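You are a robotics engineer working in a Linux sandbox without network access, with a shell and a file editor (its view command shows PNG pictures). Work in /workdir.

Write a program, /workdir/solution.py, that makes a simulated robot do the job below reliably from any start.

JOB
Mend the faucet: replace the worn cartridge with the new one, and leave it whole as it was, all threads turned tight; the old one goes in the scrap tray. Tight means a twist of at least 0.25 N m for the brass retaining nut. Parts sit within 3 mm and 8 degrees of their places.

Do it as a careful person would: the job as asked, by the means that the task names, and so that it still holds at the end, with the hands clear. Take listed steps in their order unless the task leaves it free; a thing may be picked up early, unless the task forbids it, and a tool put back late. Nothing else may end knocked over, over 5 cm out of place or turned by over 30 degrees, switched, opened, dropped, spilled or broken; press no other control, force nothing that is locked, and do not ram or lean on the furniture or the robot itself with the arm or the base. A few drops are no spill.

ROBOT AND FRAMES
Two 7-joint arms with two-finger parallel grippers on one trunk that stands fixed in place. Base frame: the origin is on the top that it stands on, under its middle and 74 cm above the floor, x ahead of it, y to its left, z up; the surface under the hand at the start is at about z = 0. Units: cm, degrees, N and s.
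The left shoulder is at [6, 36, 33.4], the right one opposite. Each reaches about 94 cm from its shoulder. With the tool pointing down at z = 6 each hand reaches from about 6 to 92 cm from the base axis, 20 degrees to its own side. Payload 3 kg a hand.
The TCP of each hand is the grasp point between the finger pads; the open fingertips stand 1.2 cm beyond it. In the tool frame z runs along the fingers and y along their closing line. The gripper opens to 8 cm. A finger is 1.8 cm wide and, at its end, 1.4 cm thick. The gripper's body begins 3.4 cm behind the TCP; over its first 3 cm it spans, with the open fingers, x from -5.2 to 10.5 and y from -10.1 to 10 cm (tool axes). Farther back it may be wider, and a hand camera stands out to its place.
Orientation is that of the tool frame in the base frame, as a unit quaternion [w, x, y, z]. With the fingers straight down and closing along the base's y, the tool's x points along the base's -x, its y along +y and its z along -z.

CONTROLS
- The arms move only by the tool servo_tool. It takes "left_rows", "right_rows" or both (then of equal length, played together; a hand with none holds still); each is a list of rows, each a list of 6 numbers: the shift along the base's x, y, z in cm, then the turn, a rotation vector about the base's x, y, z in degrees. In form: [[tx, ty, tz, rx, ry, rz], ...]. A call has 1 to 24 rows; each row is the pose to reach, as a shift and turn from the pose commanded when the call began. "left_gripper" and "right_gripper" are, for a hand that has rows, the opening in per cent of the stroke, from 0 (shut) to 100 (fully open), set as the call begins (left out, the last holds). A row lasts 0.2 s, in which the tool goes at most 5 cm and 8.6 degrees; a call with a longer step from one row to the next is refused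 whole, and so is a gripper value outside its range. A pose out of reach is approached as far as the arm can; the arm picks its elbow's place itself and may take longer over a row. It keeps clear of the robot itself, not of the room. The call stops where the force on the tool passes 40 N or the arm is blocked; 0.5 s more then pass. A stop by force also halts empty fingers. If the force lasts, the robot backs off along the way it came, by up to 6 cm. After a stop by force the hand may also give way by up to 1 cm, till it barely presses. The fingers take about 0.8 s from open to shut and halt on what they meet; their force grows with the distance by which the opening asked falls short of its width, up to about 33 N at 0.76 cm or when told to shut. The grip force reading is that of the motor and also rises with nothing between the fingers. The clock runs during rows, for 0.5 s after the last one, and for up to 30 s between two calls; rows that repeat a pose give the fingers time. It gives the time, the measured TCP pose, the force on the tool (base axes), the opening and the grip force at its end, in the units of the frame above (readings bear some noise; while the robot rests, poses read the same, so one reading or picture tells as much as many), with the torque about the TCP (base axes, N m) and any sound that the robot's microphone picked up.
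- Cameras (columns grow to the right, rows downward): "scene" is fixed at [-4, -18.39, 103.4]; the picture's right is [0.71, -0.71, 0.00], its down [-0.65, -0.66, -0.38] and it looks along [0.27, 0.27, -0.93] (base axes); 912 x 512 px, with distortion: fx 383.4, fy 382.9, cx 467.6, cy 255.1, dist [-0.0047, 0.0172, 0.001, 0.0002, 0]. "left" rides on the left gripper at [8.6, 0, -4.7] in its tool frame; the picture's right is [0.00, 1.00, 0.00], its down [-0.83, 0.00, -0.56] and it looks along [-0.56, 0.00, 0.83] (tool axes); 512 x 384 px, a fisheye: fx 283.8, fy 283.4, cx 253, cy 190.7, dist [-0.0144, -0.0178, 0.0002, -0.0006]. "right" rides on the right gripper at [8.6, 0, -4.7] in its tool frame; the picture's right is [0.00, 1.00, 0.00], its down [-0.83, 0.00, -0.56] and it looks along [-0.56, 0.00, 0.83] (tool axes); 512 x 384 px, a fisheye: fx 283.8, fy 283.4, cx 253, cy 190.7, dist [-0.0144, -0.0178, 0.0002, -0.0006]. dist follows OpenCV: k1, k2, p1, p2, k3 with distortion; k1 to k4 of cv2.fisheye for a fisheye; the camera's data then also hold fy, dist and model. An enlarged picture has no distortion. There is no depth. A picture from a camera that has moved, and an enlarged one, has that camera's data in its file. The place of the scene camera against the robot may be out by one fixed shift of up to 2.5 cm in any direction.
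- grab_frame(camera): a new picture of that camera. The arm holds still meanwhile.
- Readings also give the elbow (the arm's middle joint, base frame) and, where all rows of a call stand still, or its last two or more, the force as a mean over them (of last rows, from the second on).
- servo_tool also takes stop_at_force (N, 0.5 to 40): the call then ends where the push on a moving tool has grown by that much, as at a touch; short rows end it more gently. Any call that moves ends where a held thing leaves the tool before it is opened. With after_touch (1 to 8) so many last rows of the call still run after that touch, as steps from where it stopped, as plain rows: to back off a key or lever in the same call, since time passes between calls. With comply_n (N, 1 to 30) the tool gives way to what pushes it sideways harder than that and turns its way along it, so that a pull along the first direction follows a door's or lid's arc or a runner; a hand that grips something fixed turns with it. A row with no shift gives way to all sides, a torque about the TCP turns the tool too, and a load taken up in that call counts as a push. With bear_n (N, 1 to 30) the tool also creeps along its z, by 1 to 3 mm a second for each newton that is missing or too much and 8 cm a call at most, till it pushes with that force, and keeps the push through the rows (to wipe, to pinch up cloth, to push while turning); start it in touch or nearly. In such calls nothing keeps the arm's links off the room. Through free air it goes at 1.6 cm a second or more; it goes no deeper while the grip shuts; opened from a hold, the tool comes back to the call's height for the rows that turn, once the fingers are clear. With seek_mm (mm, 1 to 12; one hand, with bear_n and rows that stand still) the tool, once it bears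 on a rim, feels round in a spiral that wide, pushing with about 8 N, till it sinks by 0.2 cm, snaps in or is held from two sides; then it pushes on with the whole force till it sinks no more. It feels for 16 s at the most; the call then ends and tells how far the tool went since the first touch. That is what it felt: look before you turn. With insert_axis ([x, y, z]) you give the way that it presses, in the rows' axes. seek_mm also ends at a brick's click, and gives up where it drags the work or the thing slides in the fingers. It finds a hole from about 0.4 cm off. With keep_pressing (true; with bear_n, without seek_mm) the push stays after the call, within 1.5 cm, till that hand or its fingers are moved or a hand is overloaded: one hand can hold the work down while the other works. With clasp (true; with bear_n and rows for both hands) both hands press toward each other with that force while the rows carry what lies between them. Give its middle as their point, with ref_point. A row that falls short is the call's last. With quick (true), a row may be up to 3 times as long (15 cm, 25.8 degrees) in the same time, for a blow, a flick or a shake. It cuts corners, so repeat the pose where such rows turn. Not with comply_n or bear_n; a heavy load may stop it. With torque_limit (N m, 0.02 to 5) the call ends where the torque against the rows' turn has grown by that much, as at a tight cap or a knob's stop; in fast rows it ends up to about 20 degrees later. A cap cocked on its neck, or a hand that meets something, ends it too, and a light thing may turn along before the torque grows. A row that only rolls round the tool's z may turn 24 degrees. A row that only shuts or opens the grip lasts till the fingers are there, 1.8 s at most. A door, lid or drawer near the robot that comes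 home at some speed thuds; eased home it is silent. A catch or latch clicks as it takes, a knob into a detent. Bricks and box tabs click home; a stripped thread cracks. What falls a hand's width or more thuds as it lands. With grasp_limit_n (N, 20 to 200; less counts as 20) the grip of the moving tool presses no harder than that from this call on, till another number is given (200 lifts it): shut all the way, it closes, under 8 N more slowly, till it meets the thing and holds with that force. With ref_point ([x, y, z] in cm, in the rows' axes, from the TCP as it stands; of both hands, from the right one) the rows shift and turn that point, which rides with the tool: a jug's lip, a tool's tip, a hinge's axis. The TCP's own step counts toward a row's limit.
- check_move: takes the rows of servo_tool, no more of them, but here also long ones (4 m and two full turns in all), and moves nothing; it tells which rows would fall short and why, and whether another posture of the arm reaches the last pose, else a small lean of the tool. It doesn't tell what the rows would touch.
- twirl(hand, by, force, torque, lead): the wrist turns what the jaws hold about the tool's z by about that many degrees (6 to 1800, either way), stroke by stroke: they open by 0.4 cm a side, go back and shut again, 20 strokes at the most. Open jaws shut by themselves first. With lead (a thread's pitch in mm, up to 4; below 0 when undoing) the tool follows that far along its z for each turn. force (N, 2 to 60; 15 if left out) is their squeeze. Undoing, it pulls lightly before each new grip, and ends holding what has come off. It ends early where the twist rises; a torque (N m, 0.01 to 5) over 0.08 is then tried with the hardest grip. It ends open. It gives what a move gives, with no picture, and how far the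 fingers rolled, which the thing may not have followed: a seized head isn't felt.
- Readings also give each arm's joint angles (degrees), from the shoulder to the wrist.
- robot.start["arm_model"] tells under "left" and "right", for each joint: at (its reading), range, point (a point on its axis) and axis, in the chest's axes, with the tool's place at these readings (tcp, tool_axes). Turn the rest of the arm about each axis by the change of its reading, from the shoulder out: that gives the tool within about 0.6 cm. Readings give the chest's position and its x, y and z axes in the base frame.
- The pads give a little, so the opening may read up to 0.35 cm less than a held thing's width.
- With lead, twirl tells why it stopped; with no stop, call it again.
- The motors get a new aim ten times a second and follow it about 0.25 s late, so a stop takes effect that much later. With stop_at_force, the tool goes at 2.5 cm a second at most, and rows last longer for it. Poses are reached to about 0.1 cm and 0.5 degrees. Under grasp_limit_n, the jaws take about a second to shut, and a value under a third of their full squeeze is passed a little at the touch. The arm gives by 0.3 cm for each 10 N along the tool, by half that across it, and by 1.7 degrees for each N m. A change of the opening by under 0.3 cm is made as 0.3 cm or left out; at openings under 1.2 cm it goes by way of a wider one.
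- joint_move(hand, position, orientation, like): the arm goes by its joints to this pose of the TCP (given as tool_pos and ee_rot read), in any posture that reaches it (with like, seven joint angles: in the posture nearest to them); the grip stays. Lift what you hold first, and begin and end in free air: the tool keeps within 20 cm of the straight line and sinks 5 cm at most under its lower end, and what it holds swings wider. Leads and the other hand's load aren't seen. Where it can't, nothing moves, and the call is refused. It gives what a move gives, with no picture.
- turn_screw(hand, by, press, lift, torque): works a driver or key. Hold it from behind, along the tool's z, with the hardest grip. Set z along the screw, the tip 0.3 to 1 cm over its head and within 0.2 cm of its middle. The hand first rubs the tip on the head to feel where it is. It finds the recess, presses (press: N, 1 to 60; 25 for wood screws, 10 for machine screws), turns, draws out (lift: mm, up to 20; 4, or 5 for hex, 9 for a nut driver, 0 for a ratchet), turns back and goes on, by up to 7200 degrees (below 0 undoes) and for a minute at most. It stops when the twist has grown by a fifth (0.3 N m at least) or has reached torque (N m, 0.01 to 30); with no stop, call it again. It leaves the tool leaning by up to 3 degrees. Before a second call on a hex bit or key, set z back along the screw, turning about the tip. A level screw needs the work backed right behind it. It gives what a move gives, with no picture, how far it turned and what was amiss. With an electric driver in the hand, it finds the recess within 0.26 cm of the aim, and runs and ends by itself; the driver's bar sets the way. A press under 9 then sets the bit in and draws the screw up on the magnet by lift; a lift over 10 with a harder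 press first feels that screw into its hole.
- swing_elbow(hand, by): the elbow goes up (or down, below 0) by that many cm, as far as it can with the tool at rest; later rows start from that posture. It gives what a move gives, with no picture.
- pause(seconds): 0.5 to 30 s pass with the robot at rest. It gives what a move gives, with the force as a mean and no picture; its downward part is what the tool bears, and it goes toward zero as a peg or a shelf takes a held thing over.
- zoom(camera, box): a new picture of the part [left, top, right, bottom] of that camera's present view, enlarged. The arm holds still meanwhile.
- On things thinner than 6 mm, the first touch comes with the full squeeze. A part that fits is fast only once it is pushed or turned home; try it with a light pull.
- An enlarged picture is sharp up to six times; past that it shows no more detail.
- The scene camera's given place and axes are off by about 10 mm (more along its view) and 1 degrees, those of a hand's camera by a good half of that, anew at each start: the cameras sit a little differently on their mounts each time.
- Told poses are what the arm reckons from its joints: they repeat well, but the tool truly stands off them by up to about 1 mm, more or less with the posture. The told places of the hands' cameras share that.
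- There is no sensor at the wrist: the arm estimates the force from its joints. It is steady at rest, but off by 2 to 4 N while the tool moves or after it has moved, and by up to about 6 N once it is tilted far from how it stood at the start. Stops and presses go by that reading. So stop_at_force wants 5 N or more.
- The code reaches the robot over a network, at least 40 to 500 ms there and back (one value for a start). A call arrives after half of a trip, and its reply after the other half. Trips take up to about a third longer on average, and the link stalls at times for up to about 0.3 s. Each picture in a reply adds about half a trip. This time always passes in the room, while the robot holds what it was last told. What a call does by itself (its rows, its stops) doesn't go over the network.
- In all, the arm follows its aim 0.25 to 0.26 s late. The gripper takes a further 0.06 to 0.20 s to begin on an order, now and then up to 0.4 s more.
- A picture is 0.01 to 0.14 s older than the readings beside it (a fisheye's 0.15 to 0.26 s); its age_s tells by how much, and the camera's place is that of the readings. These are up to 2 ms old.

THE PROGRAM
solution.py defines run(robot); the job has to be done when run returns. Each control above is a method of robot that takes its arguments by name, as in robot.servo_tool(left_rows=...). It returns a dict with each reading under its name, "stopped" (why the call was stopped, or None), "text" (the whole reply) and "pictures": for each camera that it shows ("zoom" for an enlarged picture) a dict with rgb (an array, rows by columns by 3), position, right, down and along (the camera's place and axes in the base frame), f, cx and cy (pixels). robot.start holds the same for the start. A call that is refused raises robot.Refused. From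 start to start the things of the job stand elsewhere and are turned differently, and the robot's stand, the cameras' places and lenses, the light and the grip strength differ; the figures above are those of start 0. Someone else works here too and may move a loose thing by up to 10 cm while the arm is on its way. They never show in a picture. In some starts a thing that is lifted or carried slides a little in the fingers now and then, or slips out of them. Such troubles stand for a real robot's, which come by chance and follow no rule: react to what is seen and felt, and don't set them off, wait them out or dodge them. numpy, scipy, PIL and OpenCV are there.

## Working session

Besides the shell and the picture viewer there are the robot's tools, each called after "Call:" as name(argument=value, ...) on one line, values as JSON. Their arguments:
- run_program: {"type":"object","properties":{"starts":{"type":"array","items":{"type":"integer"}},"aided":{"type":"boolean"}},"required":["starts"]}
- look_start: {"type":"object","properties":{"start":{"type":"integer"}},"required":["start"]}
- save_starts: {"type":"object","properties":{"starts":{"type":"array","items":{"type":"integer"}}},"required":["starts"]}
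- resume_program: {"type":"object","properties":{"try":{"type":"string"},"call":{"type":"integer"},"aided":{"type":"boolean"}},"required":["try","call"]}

Start 0 reads:
time_s: 0.0
left_tool_pos: [59.14, 25.4, 40.55]
left_ee_rot: [0.0, 0.0, 1.0, 0.0]
left_ft_force: [0.0, 0.0, 0.0]
left_wrist_torque: [0.0, 0.0, 0.0]
left_width: 8.0
left_grasp_force: 0.1
left_joint angles: [4.4, -3.5, 6.7, 111.7, 0.5, 71.8, 11.0]
left_elbow: [12.2, 34.6, 65.4]
right_tool_pos: [48.11, -26.4, 34.37]
right_ee_rot: [0.0, 0.0, 1.0, 0.0]
right_ft_force: [0.0, 0.0, 0.0]
right_wrist_torque: [0.0, 0.0, 0.0]
right_width: 8.0
right_grasp_force: 0.0
right_joint angles: [5.2, -20.7, 7.0, 138.7, 2.9, 61.9, 10.5]
right_elbow: [2.4, -35.3, 65.9]
chest position: [0.01, 0.0, 33.4]
chest axes: [[1.0, 0.0, 0.0], [0.0, 1.0, 0.0], [0.0, 0.0, 1.0]]
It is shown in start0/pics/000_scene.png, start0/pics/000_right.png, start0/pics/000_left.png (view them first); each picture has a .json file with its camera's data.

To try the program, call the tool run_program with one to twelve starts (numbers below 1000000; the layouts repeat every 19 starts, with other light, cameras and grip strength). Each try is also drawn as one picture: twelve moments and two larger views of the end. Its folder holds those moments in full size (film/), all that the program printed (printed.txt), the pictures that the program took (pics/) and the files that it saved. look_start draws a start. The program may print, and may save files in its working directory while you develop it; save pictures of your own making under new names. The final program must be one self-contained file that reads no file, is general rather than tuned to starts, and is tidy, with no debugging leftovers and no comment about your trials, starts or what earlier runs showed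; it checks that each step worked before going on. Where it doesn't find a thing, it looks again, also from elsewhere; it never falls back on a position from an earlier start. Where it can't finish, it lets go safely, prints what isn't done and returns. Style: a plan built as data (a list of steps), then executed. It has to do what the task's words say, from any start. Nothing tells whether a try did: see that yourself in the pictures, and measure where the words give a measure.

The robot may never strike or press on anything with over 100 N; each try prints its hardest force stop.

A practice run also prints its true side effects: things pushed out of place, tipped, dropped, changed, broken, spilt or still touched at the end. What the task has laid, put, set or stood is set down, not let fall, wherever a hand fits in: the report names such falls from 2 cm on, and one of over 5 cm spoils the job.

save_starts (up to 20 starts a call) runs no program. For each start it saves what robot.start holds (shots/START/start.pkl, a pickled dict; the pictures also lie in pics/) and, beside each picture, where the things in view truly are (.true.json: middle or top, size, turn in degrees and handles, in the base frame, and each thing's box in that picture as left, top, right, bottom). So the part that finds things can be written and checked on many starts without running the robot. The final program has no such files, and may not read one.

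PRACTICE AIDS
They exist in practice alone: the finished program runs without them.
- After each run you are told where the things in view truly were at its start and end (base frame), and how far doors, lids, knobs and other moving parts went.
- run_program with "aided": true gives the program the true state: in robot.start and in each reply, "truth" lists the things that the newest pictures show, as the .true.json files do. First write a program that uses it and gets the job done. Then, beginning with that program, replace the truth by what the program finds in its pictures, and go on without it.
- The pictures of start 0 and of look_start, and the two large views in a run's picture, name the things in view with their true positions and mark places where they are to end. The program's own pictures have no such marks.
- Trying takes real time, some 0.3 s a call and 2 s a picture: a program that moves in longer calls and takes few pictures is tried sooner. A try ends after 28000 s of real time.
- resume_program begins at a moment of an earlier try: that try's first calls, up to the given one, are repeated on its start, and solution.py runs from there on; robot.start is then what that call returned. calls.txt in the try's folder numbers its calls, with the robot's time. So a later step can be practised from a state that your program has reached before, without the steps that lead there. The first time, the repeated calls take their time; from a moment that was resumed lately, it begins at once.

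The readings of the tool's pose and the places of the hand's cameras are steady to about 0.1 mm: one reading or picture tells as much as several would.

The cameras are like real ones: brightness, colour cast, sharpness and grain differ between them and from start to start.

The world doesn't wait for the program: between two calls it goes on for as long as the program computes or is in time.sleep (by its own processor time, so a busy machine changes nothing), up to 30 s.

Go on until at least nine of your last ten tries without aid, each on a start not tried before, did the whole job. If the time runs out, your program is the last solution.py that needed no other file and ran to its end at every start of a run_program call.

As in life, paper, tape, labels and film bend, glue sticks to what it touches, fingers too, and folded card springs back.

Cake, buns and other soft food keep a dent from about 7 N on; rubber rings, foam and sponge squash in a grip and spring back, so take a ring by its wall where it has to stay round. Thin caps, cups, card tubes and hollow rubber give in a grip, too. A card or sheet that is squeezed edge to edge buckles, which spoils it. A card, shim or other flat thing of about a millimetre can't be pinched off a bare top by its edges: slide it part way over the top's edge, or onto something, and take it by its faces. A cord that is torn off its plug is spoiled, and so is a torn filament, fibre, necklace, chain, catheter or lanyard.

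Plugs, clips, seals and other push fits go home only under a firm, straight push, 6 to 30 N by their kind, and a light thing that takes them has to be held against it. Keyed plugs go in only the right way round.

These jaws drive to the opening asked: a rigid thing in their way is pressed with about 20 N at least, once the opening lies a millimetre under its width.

```bash
cd /workdir; ls -laR . | head -50; cat start0/pics/*.json; nproc; free -g; python3 -c "import cv2, scipy, numpy; print(cv2.__version__, scipy.__version__, numpy.__version__)"
```

```text
.:
total 16
drwxr-xr-x  4 agent agent 4096 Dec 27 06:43 .
drwxr-xr-x 22 root  root  4096 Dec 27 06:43 ..
drwxr-xr-x  2 agent agent 4096 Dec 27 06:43 pics
drwxr-xr-x  3 agent agent 4096 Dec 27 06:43 start0

./pics:
total 8
drwxr-xr-x 2 agent agent 4096 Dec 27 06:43 .
drwxr-xr-x 4 agent agent 4096 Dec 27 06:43 ..

./start0:
total 12
drwxr-xr-x 3 agent agent 4096 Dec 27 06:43 .
drwxr-xr-x 4 agent agent 4096 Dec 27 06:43 ..
drwxr-xr-x 2 agent agent 4096 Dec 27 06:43 pics

./start0/pics:
total 1032
drwxr-xr-x 2 agent agent   4096 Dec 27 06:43 .
drwxr-xr-x 3 agent agent   4096 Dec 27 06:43 ..
-rw-r--r-- 1 agent agent    271 Jan  1  1970 000_left.json
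-rw-r--r-- 1 agent agent 228887 Jan  1  1970 000_left.png
-rw-r--r-- 1 agent agent    270 Jan  1  1970 000_right.json
-rw-r--r-- 1 agent agent 232897 Jan  1  1970 000_right.png
-rw-r--r-- 1 agent agent    272 Jan  1  1970 000_scene.json
-rw-r--r-- 1 agent agent 569374 Jan  1  1970 000_scene.png
{"position": [50.66, 25.3, 45.28], "right": [0.0002, 1.0, -0.0001], "down": [0.8266, -0.0002, 0.5628], "along": [0.5628, -0.0002, -0.8266], "f": 283.8, "cx": 253.0, "cy": 190.7, "fy": 283.4, "dist": [-0.0144, -0.0178, 0.0002, -0.0006], "model": "fisheye", "age_s": 0.208}{"position": [39.48, -26.41, 39.1], "right": [0.0016, 1.0, 0.001], "down": [0.8265, -0.0018, 0.5629], "along": [0.5629, -0.0001, -0.8265], "f": 283.8, "cx": 253.0, "cy": 190.7, "fy": 283.4, "dist": [-0.0144, -0.0178, 0.0002, -0.0006], "model": "fisheye", "age_s": 0.236}{"position": [-4.0, -18.39, 103.4], "right": [0.7082, -0.7061, 0.0], "down": [-0.6541, -0.6561, -0.3765], "along": [0.2658, 0.2666, -0.9264], "f": 383.4, "cx": 467.6, "cy": 255.1, "fy": 382.9, "dist": [-0.0047, 0.0172, 0.001, 0.0002, 0], "model": "radial", "age_s": 0.037}2
               total        used        free      shared  buff/cache   available
Mem:               3           0           3           0           0           3
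Swap:              0           0           0
4.12.0 1.16.1 2.3.5
```

View /workdir/start0/pics/000_scene.png

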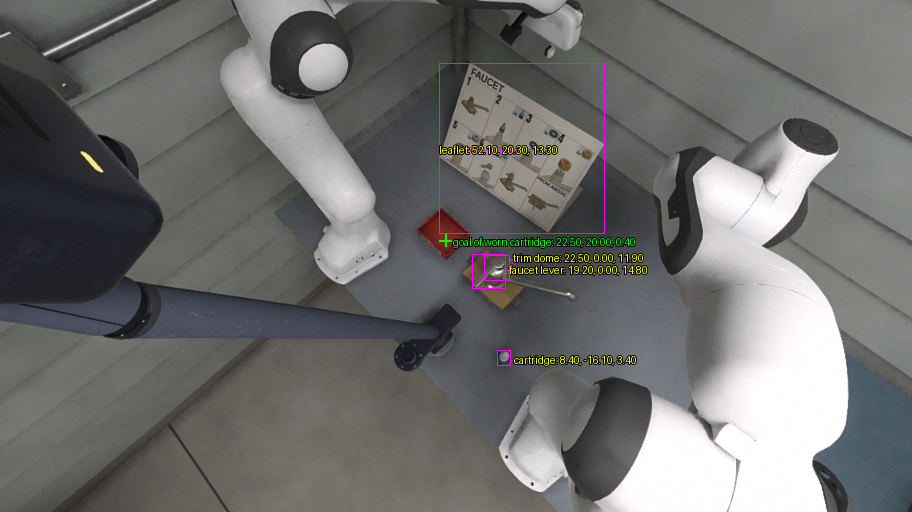

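View /workdir/start0/pics/000_right.png

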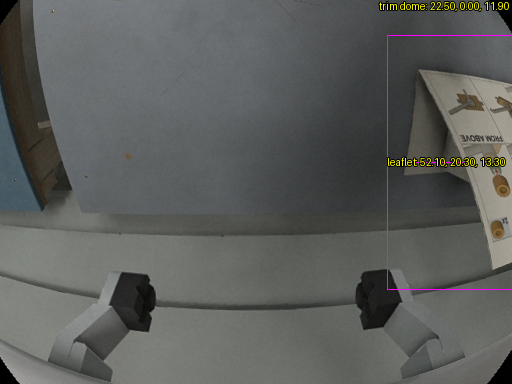

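View /workdir/start0/pics/000_left.png

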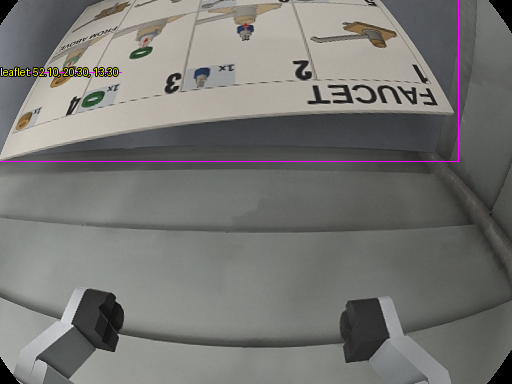

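Call:
save_starts(starts=[0,1,2,3,4,5,6,7,8,9,10,11,12,13,14,15,16,17,18])

```text
shots/0: start.pkl, pics/000_scene.true.json, pics/000_right.true.json, pics/000_left.true.json
shots/1: start.pkl, pics/000_scene.true.json, pics/000_right.true.json, pics/000_left.true.json
shots/2: start.pkl, pics/000_scene.true.json, pics/000_right.true.json, pics/000_left.true.json
shots/3: start.pkl, pics/000_scene.true.json, pics/000_right.true.json, pics/000_left.true.json
shots/4: start.pkl, pics/000_scene.true.json, pics/000_right.true.json, pics/000_left.true.json
shots/5: start.pkl, pics/000_scene.true.json, pics/000_right.true.json, pics/000_left.true.json
shots/6: start.pkl, pics/000_scene.true.json, pics/000_right.true.json, pics/000_left.true.json
shots/7: start.pkl, pics/000_scene.true.json, pics/000_right.true.json, pics/000_left.true.json
shots/8: start.pkl, pics/000_scene.true.json, pics/000_right.true.json, pics/000_left.true.json
shots/9: start.pkl, pics/000_scene.true.json, pics/000_right.true.json, pics/000_left.true.json
shots/10: start.pkl, pics/000_scene.true.json, pics/000_right.true.json, pics/000_left.true.json
shots/11: start.pkl, pics/000_scene.true.json, pics/000_right.true.json, pics/000_left.true.json
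shots/12: start.pkl, pics/000_scene.true.json, pics/000_right.true.json, pics/000_left.true.json
shots/13: start.pkl, pics/000_scene.true.json, pics/000_right.true.json, pics/000_left.true.json
shots/14: start.pkl, pics/000_scene.true.json, pics/000_right.true.json, pics/000_left.true.json
shots/15: start.pkl, pics/000_scene.true.json, pics/000_right.true.json, pics/000_left.true.json
shots/16: start.pkl, pics/000_scene.true.json, pics/000_right.true.json, pics/000_left.true.json
shots/17: start.pkl, pics/000_scene.true.json, pics/000_right.true.json, pics/000_left.true.json
shots/18: start.pkl, pics/000_scene.true.json, pics/000_right.true.json, pics/000_left.true.json
```

```bash
cd /workdir; cat shots/0/pics/000_scene.true.json; echo; python3 -c "
import pickle, json
d=pickle.load(open('shots/0/start.pkl','rb'))
for k,v in d.items():
    if k=='pictures':
        for c,p in v.items(): print(c,{a:(b if a!='rgb' else b.shape) for a,b in p.items()})
    else: print(k, repr(v))
for s in range(19):
    t=json.load(open(f'shots/{s}/pics/000_scene.true.json'))
    d=pickle.load(open(f'shots/{s}/start.pkl','rb'))
    print(s, d['left_tool_pos'], d['right_tool_pos'], d['pictures']['scene']['position'])
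    for x in (t if isinstance(t,list) else t.get('things',t)): print('   ',x)
"
```

```text
{"time_s": 0.0, "things": [{"name": "cartridge", "centre": [8.4, -16.1, 3.4], "size": [3.5, 3.9, 6.8], "yaw": -75.0, "tilt": 0, "foot_top_z": [0.0, 6.8], "box": [497, 350, 510, 365]}, {"name": "faucet lever", "centre": [19.2, 0.0, 14.8], "size": [3.8, 10.4, 2.2], "yaw": -90.0, "tilt": 4, "foot_top_z": [13.3, 16.3], "box": [472, 254, 505, 288]}, {"name": "trim dome", "centre": [22.5, 0.0, 11.9], "size": [6.2, 5.9, 3.1], "yaw": -90.0, "tilt": 0, "foot_top_z": [10.4, 13.5], "box": [484, 255, 509, 280]}, {"name": "scrap tray", "top": [22.5, 20.0, 0.4], "size": [11.0, 9.0], "yaw": -90.0}, {"name": "leaflet", "centre": [52.1, 20.3, 13.3], "size": [42.0, 19.3, 26.5], "yaw": -85.0, "tilt": 0, "foot_top_z": [0.0, 26.5], "box": [439, 63, 604, 233]}]}
stopped None
text 'time_s: 0.0\nleft_tool_pos: [59.14, 25.4, 40.55]\nleft_ee_rot: [0.0, 0.0, 1.0, 0.0]\nleft_ft_force: [0.0, 0.0, 0.0]\nleft_wrist_torque: [0.0, 0.0, 0.0]\nleft_width: 8.0\nleft_grasp_force: 0.1\nleft_joint angles: [4.4, -3.5, 6.7, 111.7, 0.5, 71.8, 11.0]\nleft_elbow: [12.2, 34.6, 65.4]\nright_tool_pos: [48.11, -26.4, 34.37]\nright_ee_rot: [0.0, 0.0, 1.0, 0.0]\nright_ft_force: [0.0, 0.0, 0.0]\nright_wrist_torque: [0.0, 0.0, 0.0]\nright_width: 8.0\nright_grasp_force: 0.0\nright_joint angles: [5.2, -20.7, 7.0, 138.7, 2.9, 61.9, 10.5]\nright_elbow: [2.4, -35.3, 65.9]\nchest position: [0.01, 0.0, 33.4]\nchest axes: [[1.0, 0.0, 0.0], [0.0, 1.0, 0.0], [0.0, 0.0, 1.0]]'
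time_s 0.0
left_tool_pos [59.14, 25.4, 40.55]
left_ee_rot [0.0, 0.0, 1.0, 0.0]
left_ft_force [0.0, 0.0, 0.0]
left_wrist_torque [0.0, 0.0, 0.0]
left_width 8.0
left_grasp_force 0.1
left_joint angles [4.4, -3.5, 6.7, 111.7, 0.5, 71.8, 11.0]
left_elbow [12.2, 34.6, 65.4]
right_tool_pos [48.11, -26.4, 34.37]
right_ee_rot [0.0, 0.0, 1.0, 0.0]
right_ft_force [0.0, 0.0, 0.0]
right_wrist_torque [0.0, 0.0, 0.0]
right_width 8.0
right_grasp_force 0.0
right_joint angles [5.2, -20.7, 7.0, 138.7, 2.9, 61.9, 10.5]
right_elbow [2.4, -35.3, 65.9]
chest position [0.01, 0.0, 33.4]
chest axes [[1.0, 0.0, 0.0], [0.0, 1.0, 0.0], [0.0, 0.0, 1.0]]
scene {'position': array([ -4.  , -18.39, 103.4 ]), 'right': array([ 0.7082, -0.7061,  0.    ]), 'down': array([-0.6541, -0.6561, -0.3765]), 'along': array([ 0.2658,  0.2666, -0.9264]), 'f': 383.4, 'cx': 467.6, 'cy': 255.1, 'fy': 382.9, 'dist': array([-0.0047,  0.0172,  0.001 ,  0.0002,  0.    ]), 'model': 'radial', 'age_s': 0.037, 'rgb': (512, 912, 3)}
right {'position': array([ 39.48, -26.41,  39.1 ]), 'right': array([0.0016, 1.    , 0.001 ]), 'down': array([ 0.8265, -0.0018,  0.5629]), 'along': array([ 5.629e-01, -1.000e-04, -8.265e-01]), 'f': 283.8, 'cx': 253.0, 'cy': 190.7, 'fy': 283.4, 'dist': array([-0.0144, -0.0178,  0.0002, -0.0006]), 'model': 'fisheye', 'age_s': 0.236, 'rgb': (384, 512, 3)}
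left {'position': array([50.66, 25.3 , 45.28]), 'right': array([ 2.e-04,  1.e+00, -1.e-04]), 'down': array([ 8.266e-01, -2.000e-04,  5.628e-01]), 'along': array([ 5.628e-01, -2.000e-04, -8.266e-01]), 'f': 283.8, 'cx': 253.0, 'cy': 190.7, 'fy': 283.4, 'dist': array([-0.0144, -0.0178,  0.0002, -0.0006]), 'model': 'fisheye', 'age_s': 0.208, 'rgb': (384, 512, 3)}
arm_model {'left': {'at': [4.42, -3.48, 6.69, 111.66, 0.45, 71.79, 10.98], 'range': [[-164.0, 164.0], [-99.0, 99.0], [-164.0, 164.0], [6.0, 174.0], [-164.0, 164.0], [-33.0, 179.0], [-209.0, 119.0]], 'point': [[6.0, 36.0, 0.0], [6.0, 36.0, 0.0], [4.09, 36.15, 31.55], [12.17, 34.56, 32.04], [50.5, 27.07, 27.88], [50.5, 27.07, 27.88], [59.14, 25.39, 17.18]], 'axis': [[0.0, 0.0, -1.0], [0.0771, 0.997, 0.0], [0.0605, -0.0047, -0.9982], [0.1925, 0.9813, 0.0071], [-0.9326, 0.1807, 0.3124], [0.19, 0.9818, -0.0004], [0.0001, 0.0004, 1.0]], 'slides': [False, False, False, False, False, False, False], 'tcp': [59.14, 25.39, 7.18], 'tool_axes': [[-1.0, -0.0004, 0.0001], [-0.0004, 1.0, -0.0004], [-0.0001, -0.0004, -1.0]]}, 'right': {'at': [5.25, -20.72, 7.04, 138.69, 2.85, 61.89, 10.54], 'range': [[-164.0, 164.0], [-99.0, 99.0], [-164.0, 164.0], [6.0, 174.0], [-164.0, 164.0], [-33.0, 179.0], [-209.0, 119.0]], 'point': [[6.0, -36.0, 0.0], [6.0, -36.0, 0.0], [-5.13, -37.02, 29.56], [2.4, -35.31, 32.46], [39.45, -28.03, 21.65], [39.45, -28.03, 21.65], [48.11, -26.42, 10.95]], 'axis': [[0.0, 0.0, 1.0], [-0.0914, 0.9958, 0.0], [-0.3523, -0.0323, 0.9353], [-0.2049, 0.9778, -0.0434], [0.8675, 0.1609, -0.4707], [-0.1821, 0.9833, 0.0005], [0.0003, 0.0006, -1.0]], 'slides': [False, False, False, False, False, False, False], 'tcp': [48.11, -26.41, 0.95], 'tool_axes': [[-1.0, 0.0008, -0.0003], [0.0008, 1.0, 0.0006], [0.0003, 0.0006, -1.0]]}}
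0 [59.14, 25.4, 40.55] [48.11, -26.4, 34.37] [ -4.   -18.39 103.4 ]
    {'name': 'cartridge', 'centre': [8.4, -16.1, 3.4], 'size': [3.5, 3.9, 6.8], 'yaw': -75.0, 'tilt': 0, 'foot_top_z': [0.0, 6.8], 'box': [497, 350, 510, 365]}
    {'name': 'faucet lever', 'centre': [19.2, 0.0, 14.8], 'size': [3.8, 10.4, 2.2], 'yaw': -90.0, 'tilt': 4, 'foot_top_z': [13.3, 16.3], 'box': [472, 254, 505, 288]}
    {'name': 'trim dome', 'centre': [22.5, 0.0, 11.9], 'size': [6.2, 5.9, 3.1], 'yaw': -90.0, 'tilt': 0, 'foot_top_z': [10.4, 13.5], 'box': [484, 255, 509, 280]}
    {'name': 'scrap tray', 'top': [22.5, 20.0, 0.4], 'size': [11.0, 9.0], 'yaw': -90.0}
    {'name': 'leaflet', 'centre': [52.1, 20.3, 13.3], 'size': [42.0, 19.3, 26.5], 'yaw': -85.0, 'tilt': 0, 'foot_top_z': [0.0, 26.5], 'box': [439, 63, 604, 233]}
1 [47.62, 22.06, 34.52] [59.95, -18.79, 38.83] [-6.85  3.37 99.95]
    {'name': 'cartridge', 'centre': [18.3, -14.8, 3.4], 'size': [3.5, 3.9, 6.8], 'yaw': -58.0, 'tilt': 0, 'foot_top_z': [0.0, 6.8], 'box': [546, 326, 565, 345]}
    {'name': 'faucet lever', 'centre': [14.2, 0.0, 14.8], 'size': [3.8, 10.4, 2.2], 'yaw': -90.0, 'tilt': 4, 'foot_top_z': [13.3, 16.3], 'box': [477, 308, 497, 367]}
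    {'name': 'trim dome', 'centre': [17.5, 0.0, 11.9], 'size': [6.2, 5.9, 3.1], 'yaw': -90.0, 'tilt': 0, 'foot_top_z': [10.4, 13.5], 'box': [470, 308, 503, 341]}
    {'name': 'scrap tray', 'top': [17.5, 20.0, 0.4], 'size': [11.0, 9.0], 'yaw': -90.0}
    {'name': 'leaflet', 'centre': [44.9, 1.7, 13.3], 'size': [42.0, 19.3, 26.5], 'yaw': -100.0, 'tilt': 0, 'foot_top_z': [0.0, 26.5], 'box': [381, 114, 601, 278]}
2 [51.73, 10.62, 36.26] [60.1, -31.61, 31.52] [-7.81 -0.88 85.83]
    {'name': 'cartridge', 'centre': [11.5, -4.5, 3.4], 'size': [3.5, 3.9, 6.8], 'yaw': -166.0, 'tilt': 0, 'foot_top_z': [0.0, 6.8], 'box': [461, 335, 477, 352]}
    {'name': 'faucet lever', 'centre': [19.2, -5.0, 14.8], 'size': [3.8, 10.4, 2.2], 'yaw': -90.0, 'tilt': 4, 'foot_top_z': [13.3, 16.3], 'box': [458, 271, 475, 318]}
    {'name': 'trim dome', 'centre': [22.5, -5.0, 11.9], 'size': [6.2, 5.9, 3.1], 'yaw': -90.0, 'tilt': 0, 'foot_top_z': [10.4, 13.5], 'box': [453, 274, 480, 300]}
    {'name': 'scrap tray', 'top': [22.5, 15.0, 0.4], 'size': [11.0, 9.0], 'yaw': -90.0}
    {'name': 'leaflet', 'centre': [49.7, -0.4, 13.3], 'size': [42.0, 19.3, 26.5], 'yaw': -93.0, 'tilt': 0, 'foot_top_z': [0.0, 26.5], 'box': [343, 133, 521, 250]}
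3 [65.49, 22.33, 33.9] [61.42, -32.48, 38.68] [ -1.34   5.95 102.38]
    {'name': 'cartridge', 'centre': [18.7, -14.3, 3.4], 'size': [3.5, 3.9, 6.8], 'yaw': -109.0, 'tilt': 0, 'foot_top_z': [0.0, 6.8], 'box': [522, 307, 538, 324]}
    {'name': 'faucet lever', 'centre': [19.2, 0.0, 14.8], 'size': [3.8, 10.4, 2.2], 'yaw': -90.0, 'tilt': 4, 'foot_top_z': [13.3, 16.3], 'box': [458, 286, 478, 336]}
    {'name': 'trim dome', 'centre': [22.5, 0.0, 11.9], 'size': [6.2, 5.9, 3.1], 'yaw': -90.0, 'tilt': 0, 'foot_top_z': [10.4, 13.5], 'box': [452, 285, 481, 315]}
    {'name': 'scrap tray', 'top': [22.5, 20.0, 0.4], 'size': [11.0, 9.0], 'yaw': -90.0}
    {'name': 'leaflet', 'centre': [50.2, 6.5, 13.3], 'size': [42.0, 19.3, 26.5], 'yaw': -102.0, 'tilt': 0, 'foot_top_z': [0.0, 26.5], 'box': [312, 134, 512, 250]}
4 [60.59, 29.74, 41.9] [51.92, -18.23, 35.07] [-8.06 -0.83 85.62]
    {'name': 'cartridge', 'centre': [20.6, -17.9, 3.4], 'size': [3.5, 3.9, 6.8], 'yaw': 155.0, 'tilt': 0, 'foot_top_z': [0.0, 6.8], 'box': [516, 286, 532, 303]}
    {'name': 'faucet lever', 'centre': [19.2, 0.0, 14.8], 'size': [3.8, 10.4, 2.2], 'yaw': -90.0, 'tilt': 4, 'foot_top_z': [13.3, 16.3], 'box': [440, 265, 458, 312]}
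    {'name': 'trim dome', 'centre': [22.5, 0.0, 11.9], 'size': [6.2, 5.9, 3.1], 'yaw': -90.0, 'tilt': 0, 'foot_top_z': [10.4, 13.5], 'box': [437, 267, 464, 294]}
    {'name': 'scrap tray', 'top': [22.5, 20.0, 0.4], 'size': [11.0, 9.0], 'yaw': -90.0}
    {'name': 'leaflet', 'centre': [55.1, 16.7, 13.3], 'size': [42.0, 19.3, 26.5], 'yaw': -106.0, 'tilt': 0, 'foot_top_z': [0.0, 26.5], 'box': [287, 104, 464, 236]}
5 [54.15, 23.76, 31.82] [62.86, -22.91, 31.98] [ -1.21 -12.43 102.19]
    {'name': 'cartridge', 'centre': [14.3, -17.8, 3.4], 'size': [3.5, 3.9, 6.8], 'yaw': -100.0, 'tilt': 0, 'foot_top_z': [0.0, 6.8], 'box': [527, 317, 547, 335]}
    {'name': 'faucet lever', 'centre': [19.2, 0.0, 14.8], 'size': [3.8, 10.4, 2.2], 'yaw': -90.0, 'tilt': 4, 'foot_top_z': [13.3, 16.3], 'box': [460, 211, 503, 261]}
    {'name': 'trim dome', 'centre': [22.5, 0.0, 11.9], 'size': [6.2, 5.9, 3.1], 'yaw': -90.0, 'tilt': 0, 'foot_top_z': [10.4, 13.5], 'box': [475, 210, 509, 244]}
    {'name': 'scrap tray', 'top': [22.5, 20.0, 0.4], 'size': [11.0, 9.0], 'yaw': -90.0}
    {'name': 'leaflet', 'centre': [51.3, 12.8, 13.3], 'size': [42.0, 19.3, 26.5], 'yaw': -81.0, 'tilt': 0, 'foot_top_z': [0.0, 26.5], 'box': [418, -7, 665, 186]}
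    {'name': 'scrap tray', 'centre': [22.5, 20.0, 1.5], 'size': [12.0, 10.0, 3.0], 'yaw': -90.0, 'tilt': 0, 'foot_top_z': [0.0, 3.0], 'box': [376, 149, 451, 221]}
6 [52.97, 43.28, 37.28] [51.31, -1.84, 37.95] [-26.47  23.36 135.23]
    {'name': 'cartridge', 'centre': [12.6, -16.7, 3.4], 'size': [3.5, 3.9, 6.8], 'yaw': 4.0, 'tilt': 0, 'foot_top_z': [0.0, 6.8], 'box': [579, 239, 599, 261]}
    {'name': 'faucet lever', 'centre': [19.2, 10.0, 14.8], 'size': [3.8, 10.4, 2.2], 'yaw': -90.0, 'tilt': 4, 'foot_top_z': [13.3, 16.3], 'box': [440, 211, 469, 263]}
    {'name': 'trim dome', 'centre': [22.5, 10.0, 11.9], 'size': [6.2, 5.9, 3.1], 'yaw': -90.0, 'tilt': 0, 'foot_top_z': [10.4, 13.5], 'box': [434, 215, 467, 246]}
    {'name': 'scrap tray', 'top': [22.5, 30.0, 0.4], 'size': [11.0, 9.0], 'yaw': -90.0}
    {'name': 'leaflet', 'centre': [46.7, 14.4, 13.3], 'size': [42.0, 19.3, 26.5], 'yaw': -105.0, 'tilt': 0, 'foot_top_z': [0.0, 26.5], 'box': [270, 59, 497, 201]}
7 [48.51, 24.84, 33.17] [49.75, -21.3, 42.13] [ -2.81  -4.81 102.3 ]
    {'name': 'cartridge', 'centre': [14.9, -16.8, 3.4], 'size': [3.5, 3.9, 6.8], 'yaw': -95.0, 'tilt': 0, 'foot_top_z': [0.0, 6.8], 'box': [547, 268, 572, 293]}
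    {'name': 'faucet lever', 'centre': [19.2, 0.0, 14.8], 'size': [3.8, 10.4, 2.2], 'yaw': -90.0, 'tilt': 4, 'foot_top_z': [13.3, 16.3], 'box': [447, 170, 481, 244]}
    {'name': 'trim dome', 'centre': [22.5, 0.0, 11.9], 'size': [6.2, 5.9, 3.1], 'yaw': -90.0, 'tilt': 0, 'foot_top_z': [10.4, 13.5], 'box': [446, 169, 488, 214]}
    {'name': 'scrap tray', 'top': [22.5, 20.0, 0.4], 'size': [11.0, 9.0], 'yaw': -90.0}
    {'name': 'leaflet', 'centre': [49.1, -0.7, 13.3], 'size': [42.0, 19.3, 26.5], 'yaw': -81.0, 'tilt': 0, 'foot_top_z': [0.0, 26.5], 'box': [371, -9, 675, 126]}
    {'name': 'scrap tray', 'centre': [22.5, 20.0, 1.5], 'size': [12.0, 10.0, 3.0], 'yaw': -90.0, 'tilt': 0, 'foot_top_z': [0.0, 3.0], 'box': [297, 138, 390, 219]}
8 [50.63, 41.72, 35.31] [51.98, -5.3, 35.76] [  0.86 -15.73 103.46]
    {'name': 'cartridge', 'centre': [13.1, -18.1, 3.4], 'size': [3.5, 3.9, 6.8], 'yaw': -60.0, 'tilt': 0, 'foot_top_z': [0.0, 6.8], 'box': [497, 360, 512, 375]}
    {'name': 'faucet lever', 'centre': [19.2, 10.0, 14.8], 'size': [3.8, 10.4, 2.2], 'yaw': -90.0, 'tilt': 4, 'foot_top_z': [13.3, 16.3], 'box': [450, 233, 489, 261]}
    {'name': 'trim dome', 'centre': [22.5, 10.0, 11.9], 'size': [6.2, 5.9, 3.1], 'yaw': -90.0, 'tilt': 0, 'foot_top_z': [10.4, 13.5], 'box': [469, 235, 493, 259]}
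    {'name': 'scrap tray', 'top': [22.5, 30.0, 0.4], 'size': [11.0, 9.0], 'yaw': -90.0}
    {'name': 'leaflet', 'centre': [48.6, 28.9, 13.3], 'size': [42.0, 19.3, 26.5], 'yaw': -77.0, 'tilt': 0, 'foot_top_z': [0.0, 26.5], 'box': [452, 50, 615, 234]}
9 [63.41, 23.02, 37.28] [49.45, -18.0, 32.52] [-11.17 -23.82  90.11]
    {'name': 'cartridge', 'centre': [15.3, -16.5, 3.4], 'size': [3.5, 3.9, 6.8], 'yaw': 137.0, 'tilt': 0, 'foot_top_z': [0.0, 6.8], 'box': [511, 369, 529, 390]}
    {'name': 'faucet lever', 'centre': [19.2, 0.0, 14.8], 'size': [3.8, 10.4, 2.2], 'yaw': -90.0, 'tilt': 4, 'foot_top_z': [13.3, 16.3], 'box': [451, 271, 489, 314]}
    {'name': 'trim dome', 'centre': [22.5, 0.0, 11.9], 'size': [6.2, 5.9, 3.1], 'yaw': -90.0, 'tilt': 0, 'foot_top_z': [10.4, 13.5], 'box': [464, 277, 494, 305]}
    {'name': 'scrap tray', 'top': [22.5, 20.0, 0.4], 'size': [11.0, 9.0], 'yaw': -90.0}
    {'name': 'leaflet', 'centre': [47.3, 18.6, 13.3], 'size': [42.0, 19.3, 26.5], 'yaw': -96.0, 'tilt': 0, 'foot_top_z': [0.0, 26.5], 'box': [399, 81, 573, 276]}
10 [64.11, 27.1, 31.67] [45.43, -27.55, 35.92] [-9.17 -1.36 84.93]
    {'name': 'cartridge', 'centre': [24.8, -20.9, 3.4], 'size': [3.5, 3.9, 6.8], 'yaw': 142.0, 'tilt': 0, 'foot_top_z': [0.0, 6.8], 'box': [511, 221, 528, 242]}
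    {'name': 'faucet lever', 'centre': [19.2, 0.0, 14.8], 'size': [3.8, 10.4, 2.2], 'yaw': -90.0, 'tilt': 4, 'foot_top_z': [13.3, 16.3], 'box': [412, 222, 434, 275]}
    {'name': 'trim dome', 'centre': [22.5, 0.0, 11.9], 'size': [6.2, 5.9, 3.1], 'yaw': -90.0, 'tilt': 0, 'foot_top_z': [10.4, 13.5], 'box': [409, 225, 440, 257]}
    {'name': 'scrap tray', 'top': [22.5, 20.0, 0.4], 'size': [11.0, 9.0], 'yaw': -90.0}
    {'name': 'leaflet', 'centre': [46.6, -3.0, 13.3], 'size': [42.0, 19.3, 26.5], 'yaw': -85.0, 'tilt': 0, 'foot_top_z': [0.0, 26.5], 'box': [295, 44, 521, 223]}
11 [51.73, 21.65, 34.8] [59.04, -22.33, 34.97] [-17.84 -24.73  94.7 ]
    {'name': 'cartridge', 'centre': [12.1, -3.1, 3.4], 'size': [3.5, 3.9, 6.8], 'yaw': 128.0, 'tilt': 0, 'foot_top_z': [0.0, 6.8], 'box': [444, 374, 464, 401]}
    {'name': 'faucet lever', 'centre': [19.2, 0.0, 14.8], 'size': [3.8, 10.4, 2.2], 'yaw': -90.0, 'tilt': 4, 'foot_top_z': [13.3, 16.3], 'box': [440, 283, 486, 337]}
    {'name': 'trim dome', 'centre': [22.5, 0.0, 11.9], 'size': [6.2, 5.9, 3.1], 'yaw': -90.0, 'tilt': 0, 'foot_top_z': [10.4, 13.5], 'box': [455, 290, 491, 325]}
    {'name': 'scrap tray', 'top': [22.5, 20.0, 0.4], 'size': [11.0, 9.0], 'yaw': -90.0}
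    {'name': 'leaflet', 'centre': [54.1, 21.7, 13.3], 'size': [42.0, 19.3, 26.5], 'yaw': -96.0, 'tilt': 0, 'foot_top_z': [0.0, 26.5], 'box': [369, 24, 582, 256]}
    {'name': 'scrap tray', 'centre': [22.5, 20.0, 1.5], 'size': [12.0, 10.0, 3.0], 'yaw': -90.0, 'tilt': 0, 'foot_top_z': [0.0, 3.0], 'box': [344, 244, 426, 318]}
12 [62.21, 3.93, 40.31] [41.5, -44.31, 42.08] [ -2.18 -14.73 103.25]
    {'name': 'cartridge', 'centre': [12.7, -12.0, 3.4], 'size': [3.5, 3.9, 6.8], 'yaw': 134.0, 'tilt': 0, 'foot_top_z': [0.0, 6.8], 'box': [477, 331, 493, 348]}
    {'name': 'faucet lever', 'centre': [19.2, -10.0, 14.8], 'size': [3.8, 10.4, 2.2], 'yaw': -90.0, 'tilt': 4, 'foot_top_z': [13.3, 16.3], 'box': [478, 273, 507, 320]}
    {'name': 'trim dome', 'centre': [22.5, -10.0, 11.9], 'size': [6.2, 5.9, 3.1], 'yaw': -90.0, 'tilt': 0, 'foot_top_z': [10.4, 13.5], 'box': [482, 272, 511, 302]}
    {'name': 'scrap tray', 'top': [22.5, 10.0, 0.4], 'size': [11.0, 9.0], 'yaw': -90.0}
    {'name': 'leaflet', 'centre': [55.4, 9.6, 13.3], 'size': [42.0, 19.3, 26.5], 'yaw': -97.0, 'tilt': 0, 'foot_top_z': [0.0, 26.5], 'box': [392, 43, 577, 228]}
13 [47.25, 41.83, 33.28] [57.32, -36.03, 33.25] [ -9.63  11.34 110.39]
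    {'name': 'cartridge', 'centre': [11.4, -11.3, 3.4], 'size': [3.5, 3.9, 6.8], 'yaw': -44.0, 'tilt': 0, 'foot_top_z': [0.0, 6.8], 'box': [538, 326, 557, 345]}
    {'name': 'faucet lever', 'centre': [14.2, 5.0, 14.8], 'size': [3.8, 10.4, 2.2], 'yaw': -90.0, 'tilt': 4, 'foot_top_z': [13.3, 16.3], 'box': [458, 301, 482, 354]}
    {'name': 'trim dome', 'centre': [17.5, 5.0, 11.9], 'size': [6.2, 5.9, 3.1], 'yaw': -90.0, 'tilt': 0, 'foot_top_z': [10.4, 13.5], 'box': [452, 299, 482, 331]}
    {'name': 'scrap tray', 'top': [17.5, 25.0, 0.4], 'size': [11.0, 9.0], 'yaw': -90.0}
    {'name': 'leaflet', 'centre': [46.4, 12.3, 13.3], 'size': [42.0, 19.3, 26.5], 'yaw': -106.0, 'tilt': 0, 'foot_top_z': [0.0, 26.5], 'box': [291, 138, 503, 261]}
14 [42.41, 41.65, 34.55] [57.31, -36.0, 34.57] [-11.02   0.91 108.38]
    {'name': 'cartridge', 'centre': [28.2, 4.3, 3.4], 'size': [3.5, 3.9, 6.8], 'yaw': 136.0, 'tilt': 0, 'foot_top_z': [0.0, 6.8], 'box': [434, 276, 451, 299]}
    {'name': 'faucet lever', 'centre': [14.2, 5.0, 14.8], 'size': [3.8, 10.4, 2.2], 'yaw': -90.0, 'tilt': 4, 'foot_top_z': [13.3, 16.3], 'box': [422, 308, 445, 368]}
    {'name': 'trim dome', 'centre': [17.5, 5.0, 11.9], 'size': [6.2, 5.9, 3.1], 'yaw': -90.0, 'tilt': 0, 'foot_top_z': [10.4, 13.5], 'box': [418, 307, 452, 343]}
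    {'name': 'scrap tray', 'top': [17.5, 25.0, 0.4], 'size': [11.0, 9.0], 'yaw': -90.0}
    {'name': 'leaflet', 'centre': [48.0, 24.8, 13.3], 'size': [42.0, 19.3, 26.5], 'yaw': -98.0, 'tilt': 0, 'foot_top_z': [0.0, 26.5], 'box': [223, 96, 452, 257]}
15 [47.67, 44.75, 36.58] [55.79, 0.25, 33.16] [-1.56 13.74 95.98]
    {'name': 'cartridge', 'centre': [25.5, -7.3, 3.4], 'size': [3.5, 3.9, 6.8], 'yaw': -149.0, 'tilt': 0, 'foot_top_z': [0.0, 6.8], 'box': [525, 261, 545, 283]}
    {'name': 'faucet lever', 'centre': [19.2, 10.0, 14.8], 'size': [3.8, 10.4, 2.2], 'yaw': -90.0, 'tilt': 4, 'foot_top_z': [13.3, 16.3], 'box': [437, 271, 463, 332]}
    {'name': 'trim dome', 'centre': [22.5, 10.0, 11.9], 'size': [6.2, 5.9, 3.1], 'yaw': -90.0, 'tilt': 0, 'foot_top_z': [10.4, 13.5], 'box': [432, 270, 467, 307]}
    {'name': 'scrap tray', 'top': [22.5, 30.0, 0.4], 'size': [11.0, 9.0], 'yaw': -90.0}
    {'name': 'leaflet', 'centre': [50.4, 21.8, 13.3], 'size': [42.0, 19.3, 26.5], 'yaw': -82.0, 'tilt': 0, 'foot_top_z': [0.0, 26.5], 'box': [213, 57, 482, 258]}
16 [45.13, 32.87, 42.11] [57.32, -36.01, 38.94] [-19.54   2.45 142.91]
    {'name': 'cartridge', 'centre': [12.2, -23.4, 3.4], 'size': [3.5, 3.9, 6.8], 'yaw': 98.0, 'tilt': 0, 'foot_top_z': [0.0, 6.8], 'box': [579, 276, 598, 296]}
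    {'name': 'faucet lever', 'centre': [14.2, 5.0, 14.8], 'size': [3.8, 10.4, 2.2], 'yaw': -90.0, 'tilt': 4, 'foot_top_z': [13.3, 16.3], 'box': [442, 234, 462, 288]}
    {'name': 'trim dome', 'centre': [17.5, 5.0, 11.9], 'size': [6.2, 5.9, 3.1], 'yaw': -90.0, 'tilt': 0, 'foot_top_z': [10.4, 13.5], 'box': [437, 234, 468, 266]}
    {'name': 'scrap tray', 'top': [17.5, 25.0, 0.4], 'size': [11.0, 9.0], 'yaw': -90.0}
    {'name': 'leaflet', 'centre': [50.9, 15.9, 13.3], 'size': [42.0, 19.3, 26.5], 'yaw': -90.0, 'tilt': 0, 'foot_top_z': [0.0, 26.5], 'box': [295, 35, 502, 163]}
17 [60.72, 3.64, 33.24] [50.59, -36.31, 41.08] [-0.41  2.04 97.04]
    {'name': 'cartridge', 'centre': [33.9, -5.3, 3.4], 'size': [3.5, 3.9, 6.8], 'yaw': 109.0, 'tilt': 0, 'foot_top_z': [0.0, 6.8], 'box': [446, 258, 460, 278]}
    {'name': 'faucet lever', 'centre': [19.2, -10.0, 14.8], 'size': [3.8, 10.4, 2.2], 'yaw': -90.0, 'tilt': 4, 'foot_top_z': [13.3, 16.3], 'box': [478, 281, 504, 334]}
    {'name': 'trim dome', 'centre': [22.5, -10.0, 11.9], 'size': [6.2, 5.9, 3.1], 'yaw': -90.0, 'tilt': 0, 'foot_top_z': [10.4, 13.5], 'box': [472, 280, 503, 312]}
    {'name': 'scrap tray', 'top': [22.5, 10.0, 0.4], 'size': [11.0, 9.0], 'yaw': -90.0}
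    {'name': 'leaflet', 'centre': [54.0, -6.4, 13.3], 'size': [42.0, 19.3, 26.5], 'yaw': -106.0, 'tilt': 0, 'foot_top_z': [0.0, 26.5], 'box': [326, 108, 533, 232]}
18 [57.55, 34.71, 41.2] [51.24, -7.26, 39.06] [ -5.19   5.24 105.65]
    {'name': 'cartridge', 'centre': [11.7, -11.9, 3.4], 'size': [3.5, 3.9, 6.8], 'yaw': -106.0, 'tilt': 0, 'foot_top_z': [0.0, 6.8], 'box': [562, 303, 584, 326]}
    {'name': 'faucet lever', 'centre': [19.2, 5.0, 14.8], 'size': [3.8, 10.4, 2.2], 'yaw': -90.0, 'tilt': 4, 'foot_top_z': [13.3, 16.3], 'box': [479, 204, 507, 267]}
    {'name': 'trim dome', 'centre': [22.5, 5.0, 11.9], 'size': [6.2, 5.9, 3.1], 'yaw': -90.0, 'tilt': 0, 'foot_top_z': [10.4, 13.5], 'box': [476, 203, 513, 241]}
    {'name': 'scrap tray', 'top': [22.5, 25.0, 0.4], 'size': [11.0, 9.0], 'yaw': -90.0}
    {'name': 'leaflet', 'centre': [51.1, 7.2, 13.3], 'size': [42.0, 19.3, 26.5], 'yaw': -103.0, 'tilt': 0, 'foot_top_z': [0.0, 26.5], 'box': [391, -7, 665, 183]}
```

```bash
cd /workdir; mkdir -p v; cat > sheet.py <<'EOF'
import sys, cv2, numpy as np
def sheet(files, out, cols, scale=1.0):
    ims=[cv2.imread(f) if isinstance(f,str) else f for f in files]
    h=max(i.shape[0] for i in ims); w=max(i.shape[1] for i in ims)
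    rows=(len(ims)+cols-1)//cols
    S=np.zeros((rows*h,cols*w,3),np.uint8)
    for k,i in enumerate(ims):
        S[(k//cols)*h:(k//cols)*h+i.shape[0],(k%cols)*w:(k%cols)*w+i.shape[1]]=i
    if scale!=1: S=cv2.resize(S,None,fx=scale,fy=scale,interpolation=cv2.INTER_AREA if scale<1 else cv2.INTER_CUBIC)
    cv2.imwrite(out,S)
if __name__=='__main__':
    sheet(sys.argv[4:],sys.argv[1],int(sys.argv[2]),float(sys.argv[3]))
EOF
python3 sheet.py v/a.png 2 1 shots/{1,2,3,5,6,7}/pics/000_scene.png
python3 sheet.py v/b.png 2 1 shots/{10,11,14,15,16,17}/pics/000_scene.png
```

```text
(no output)
```

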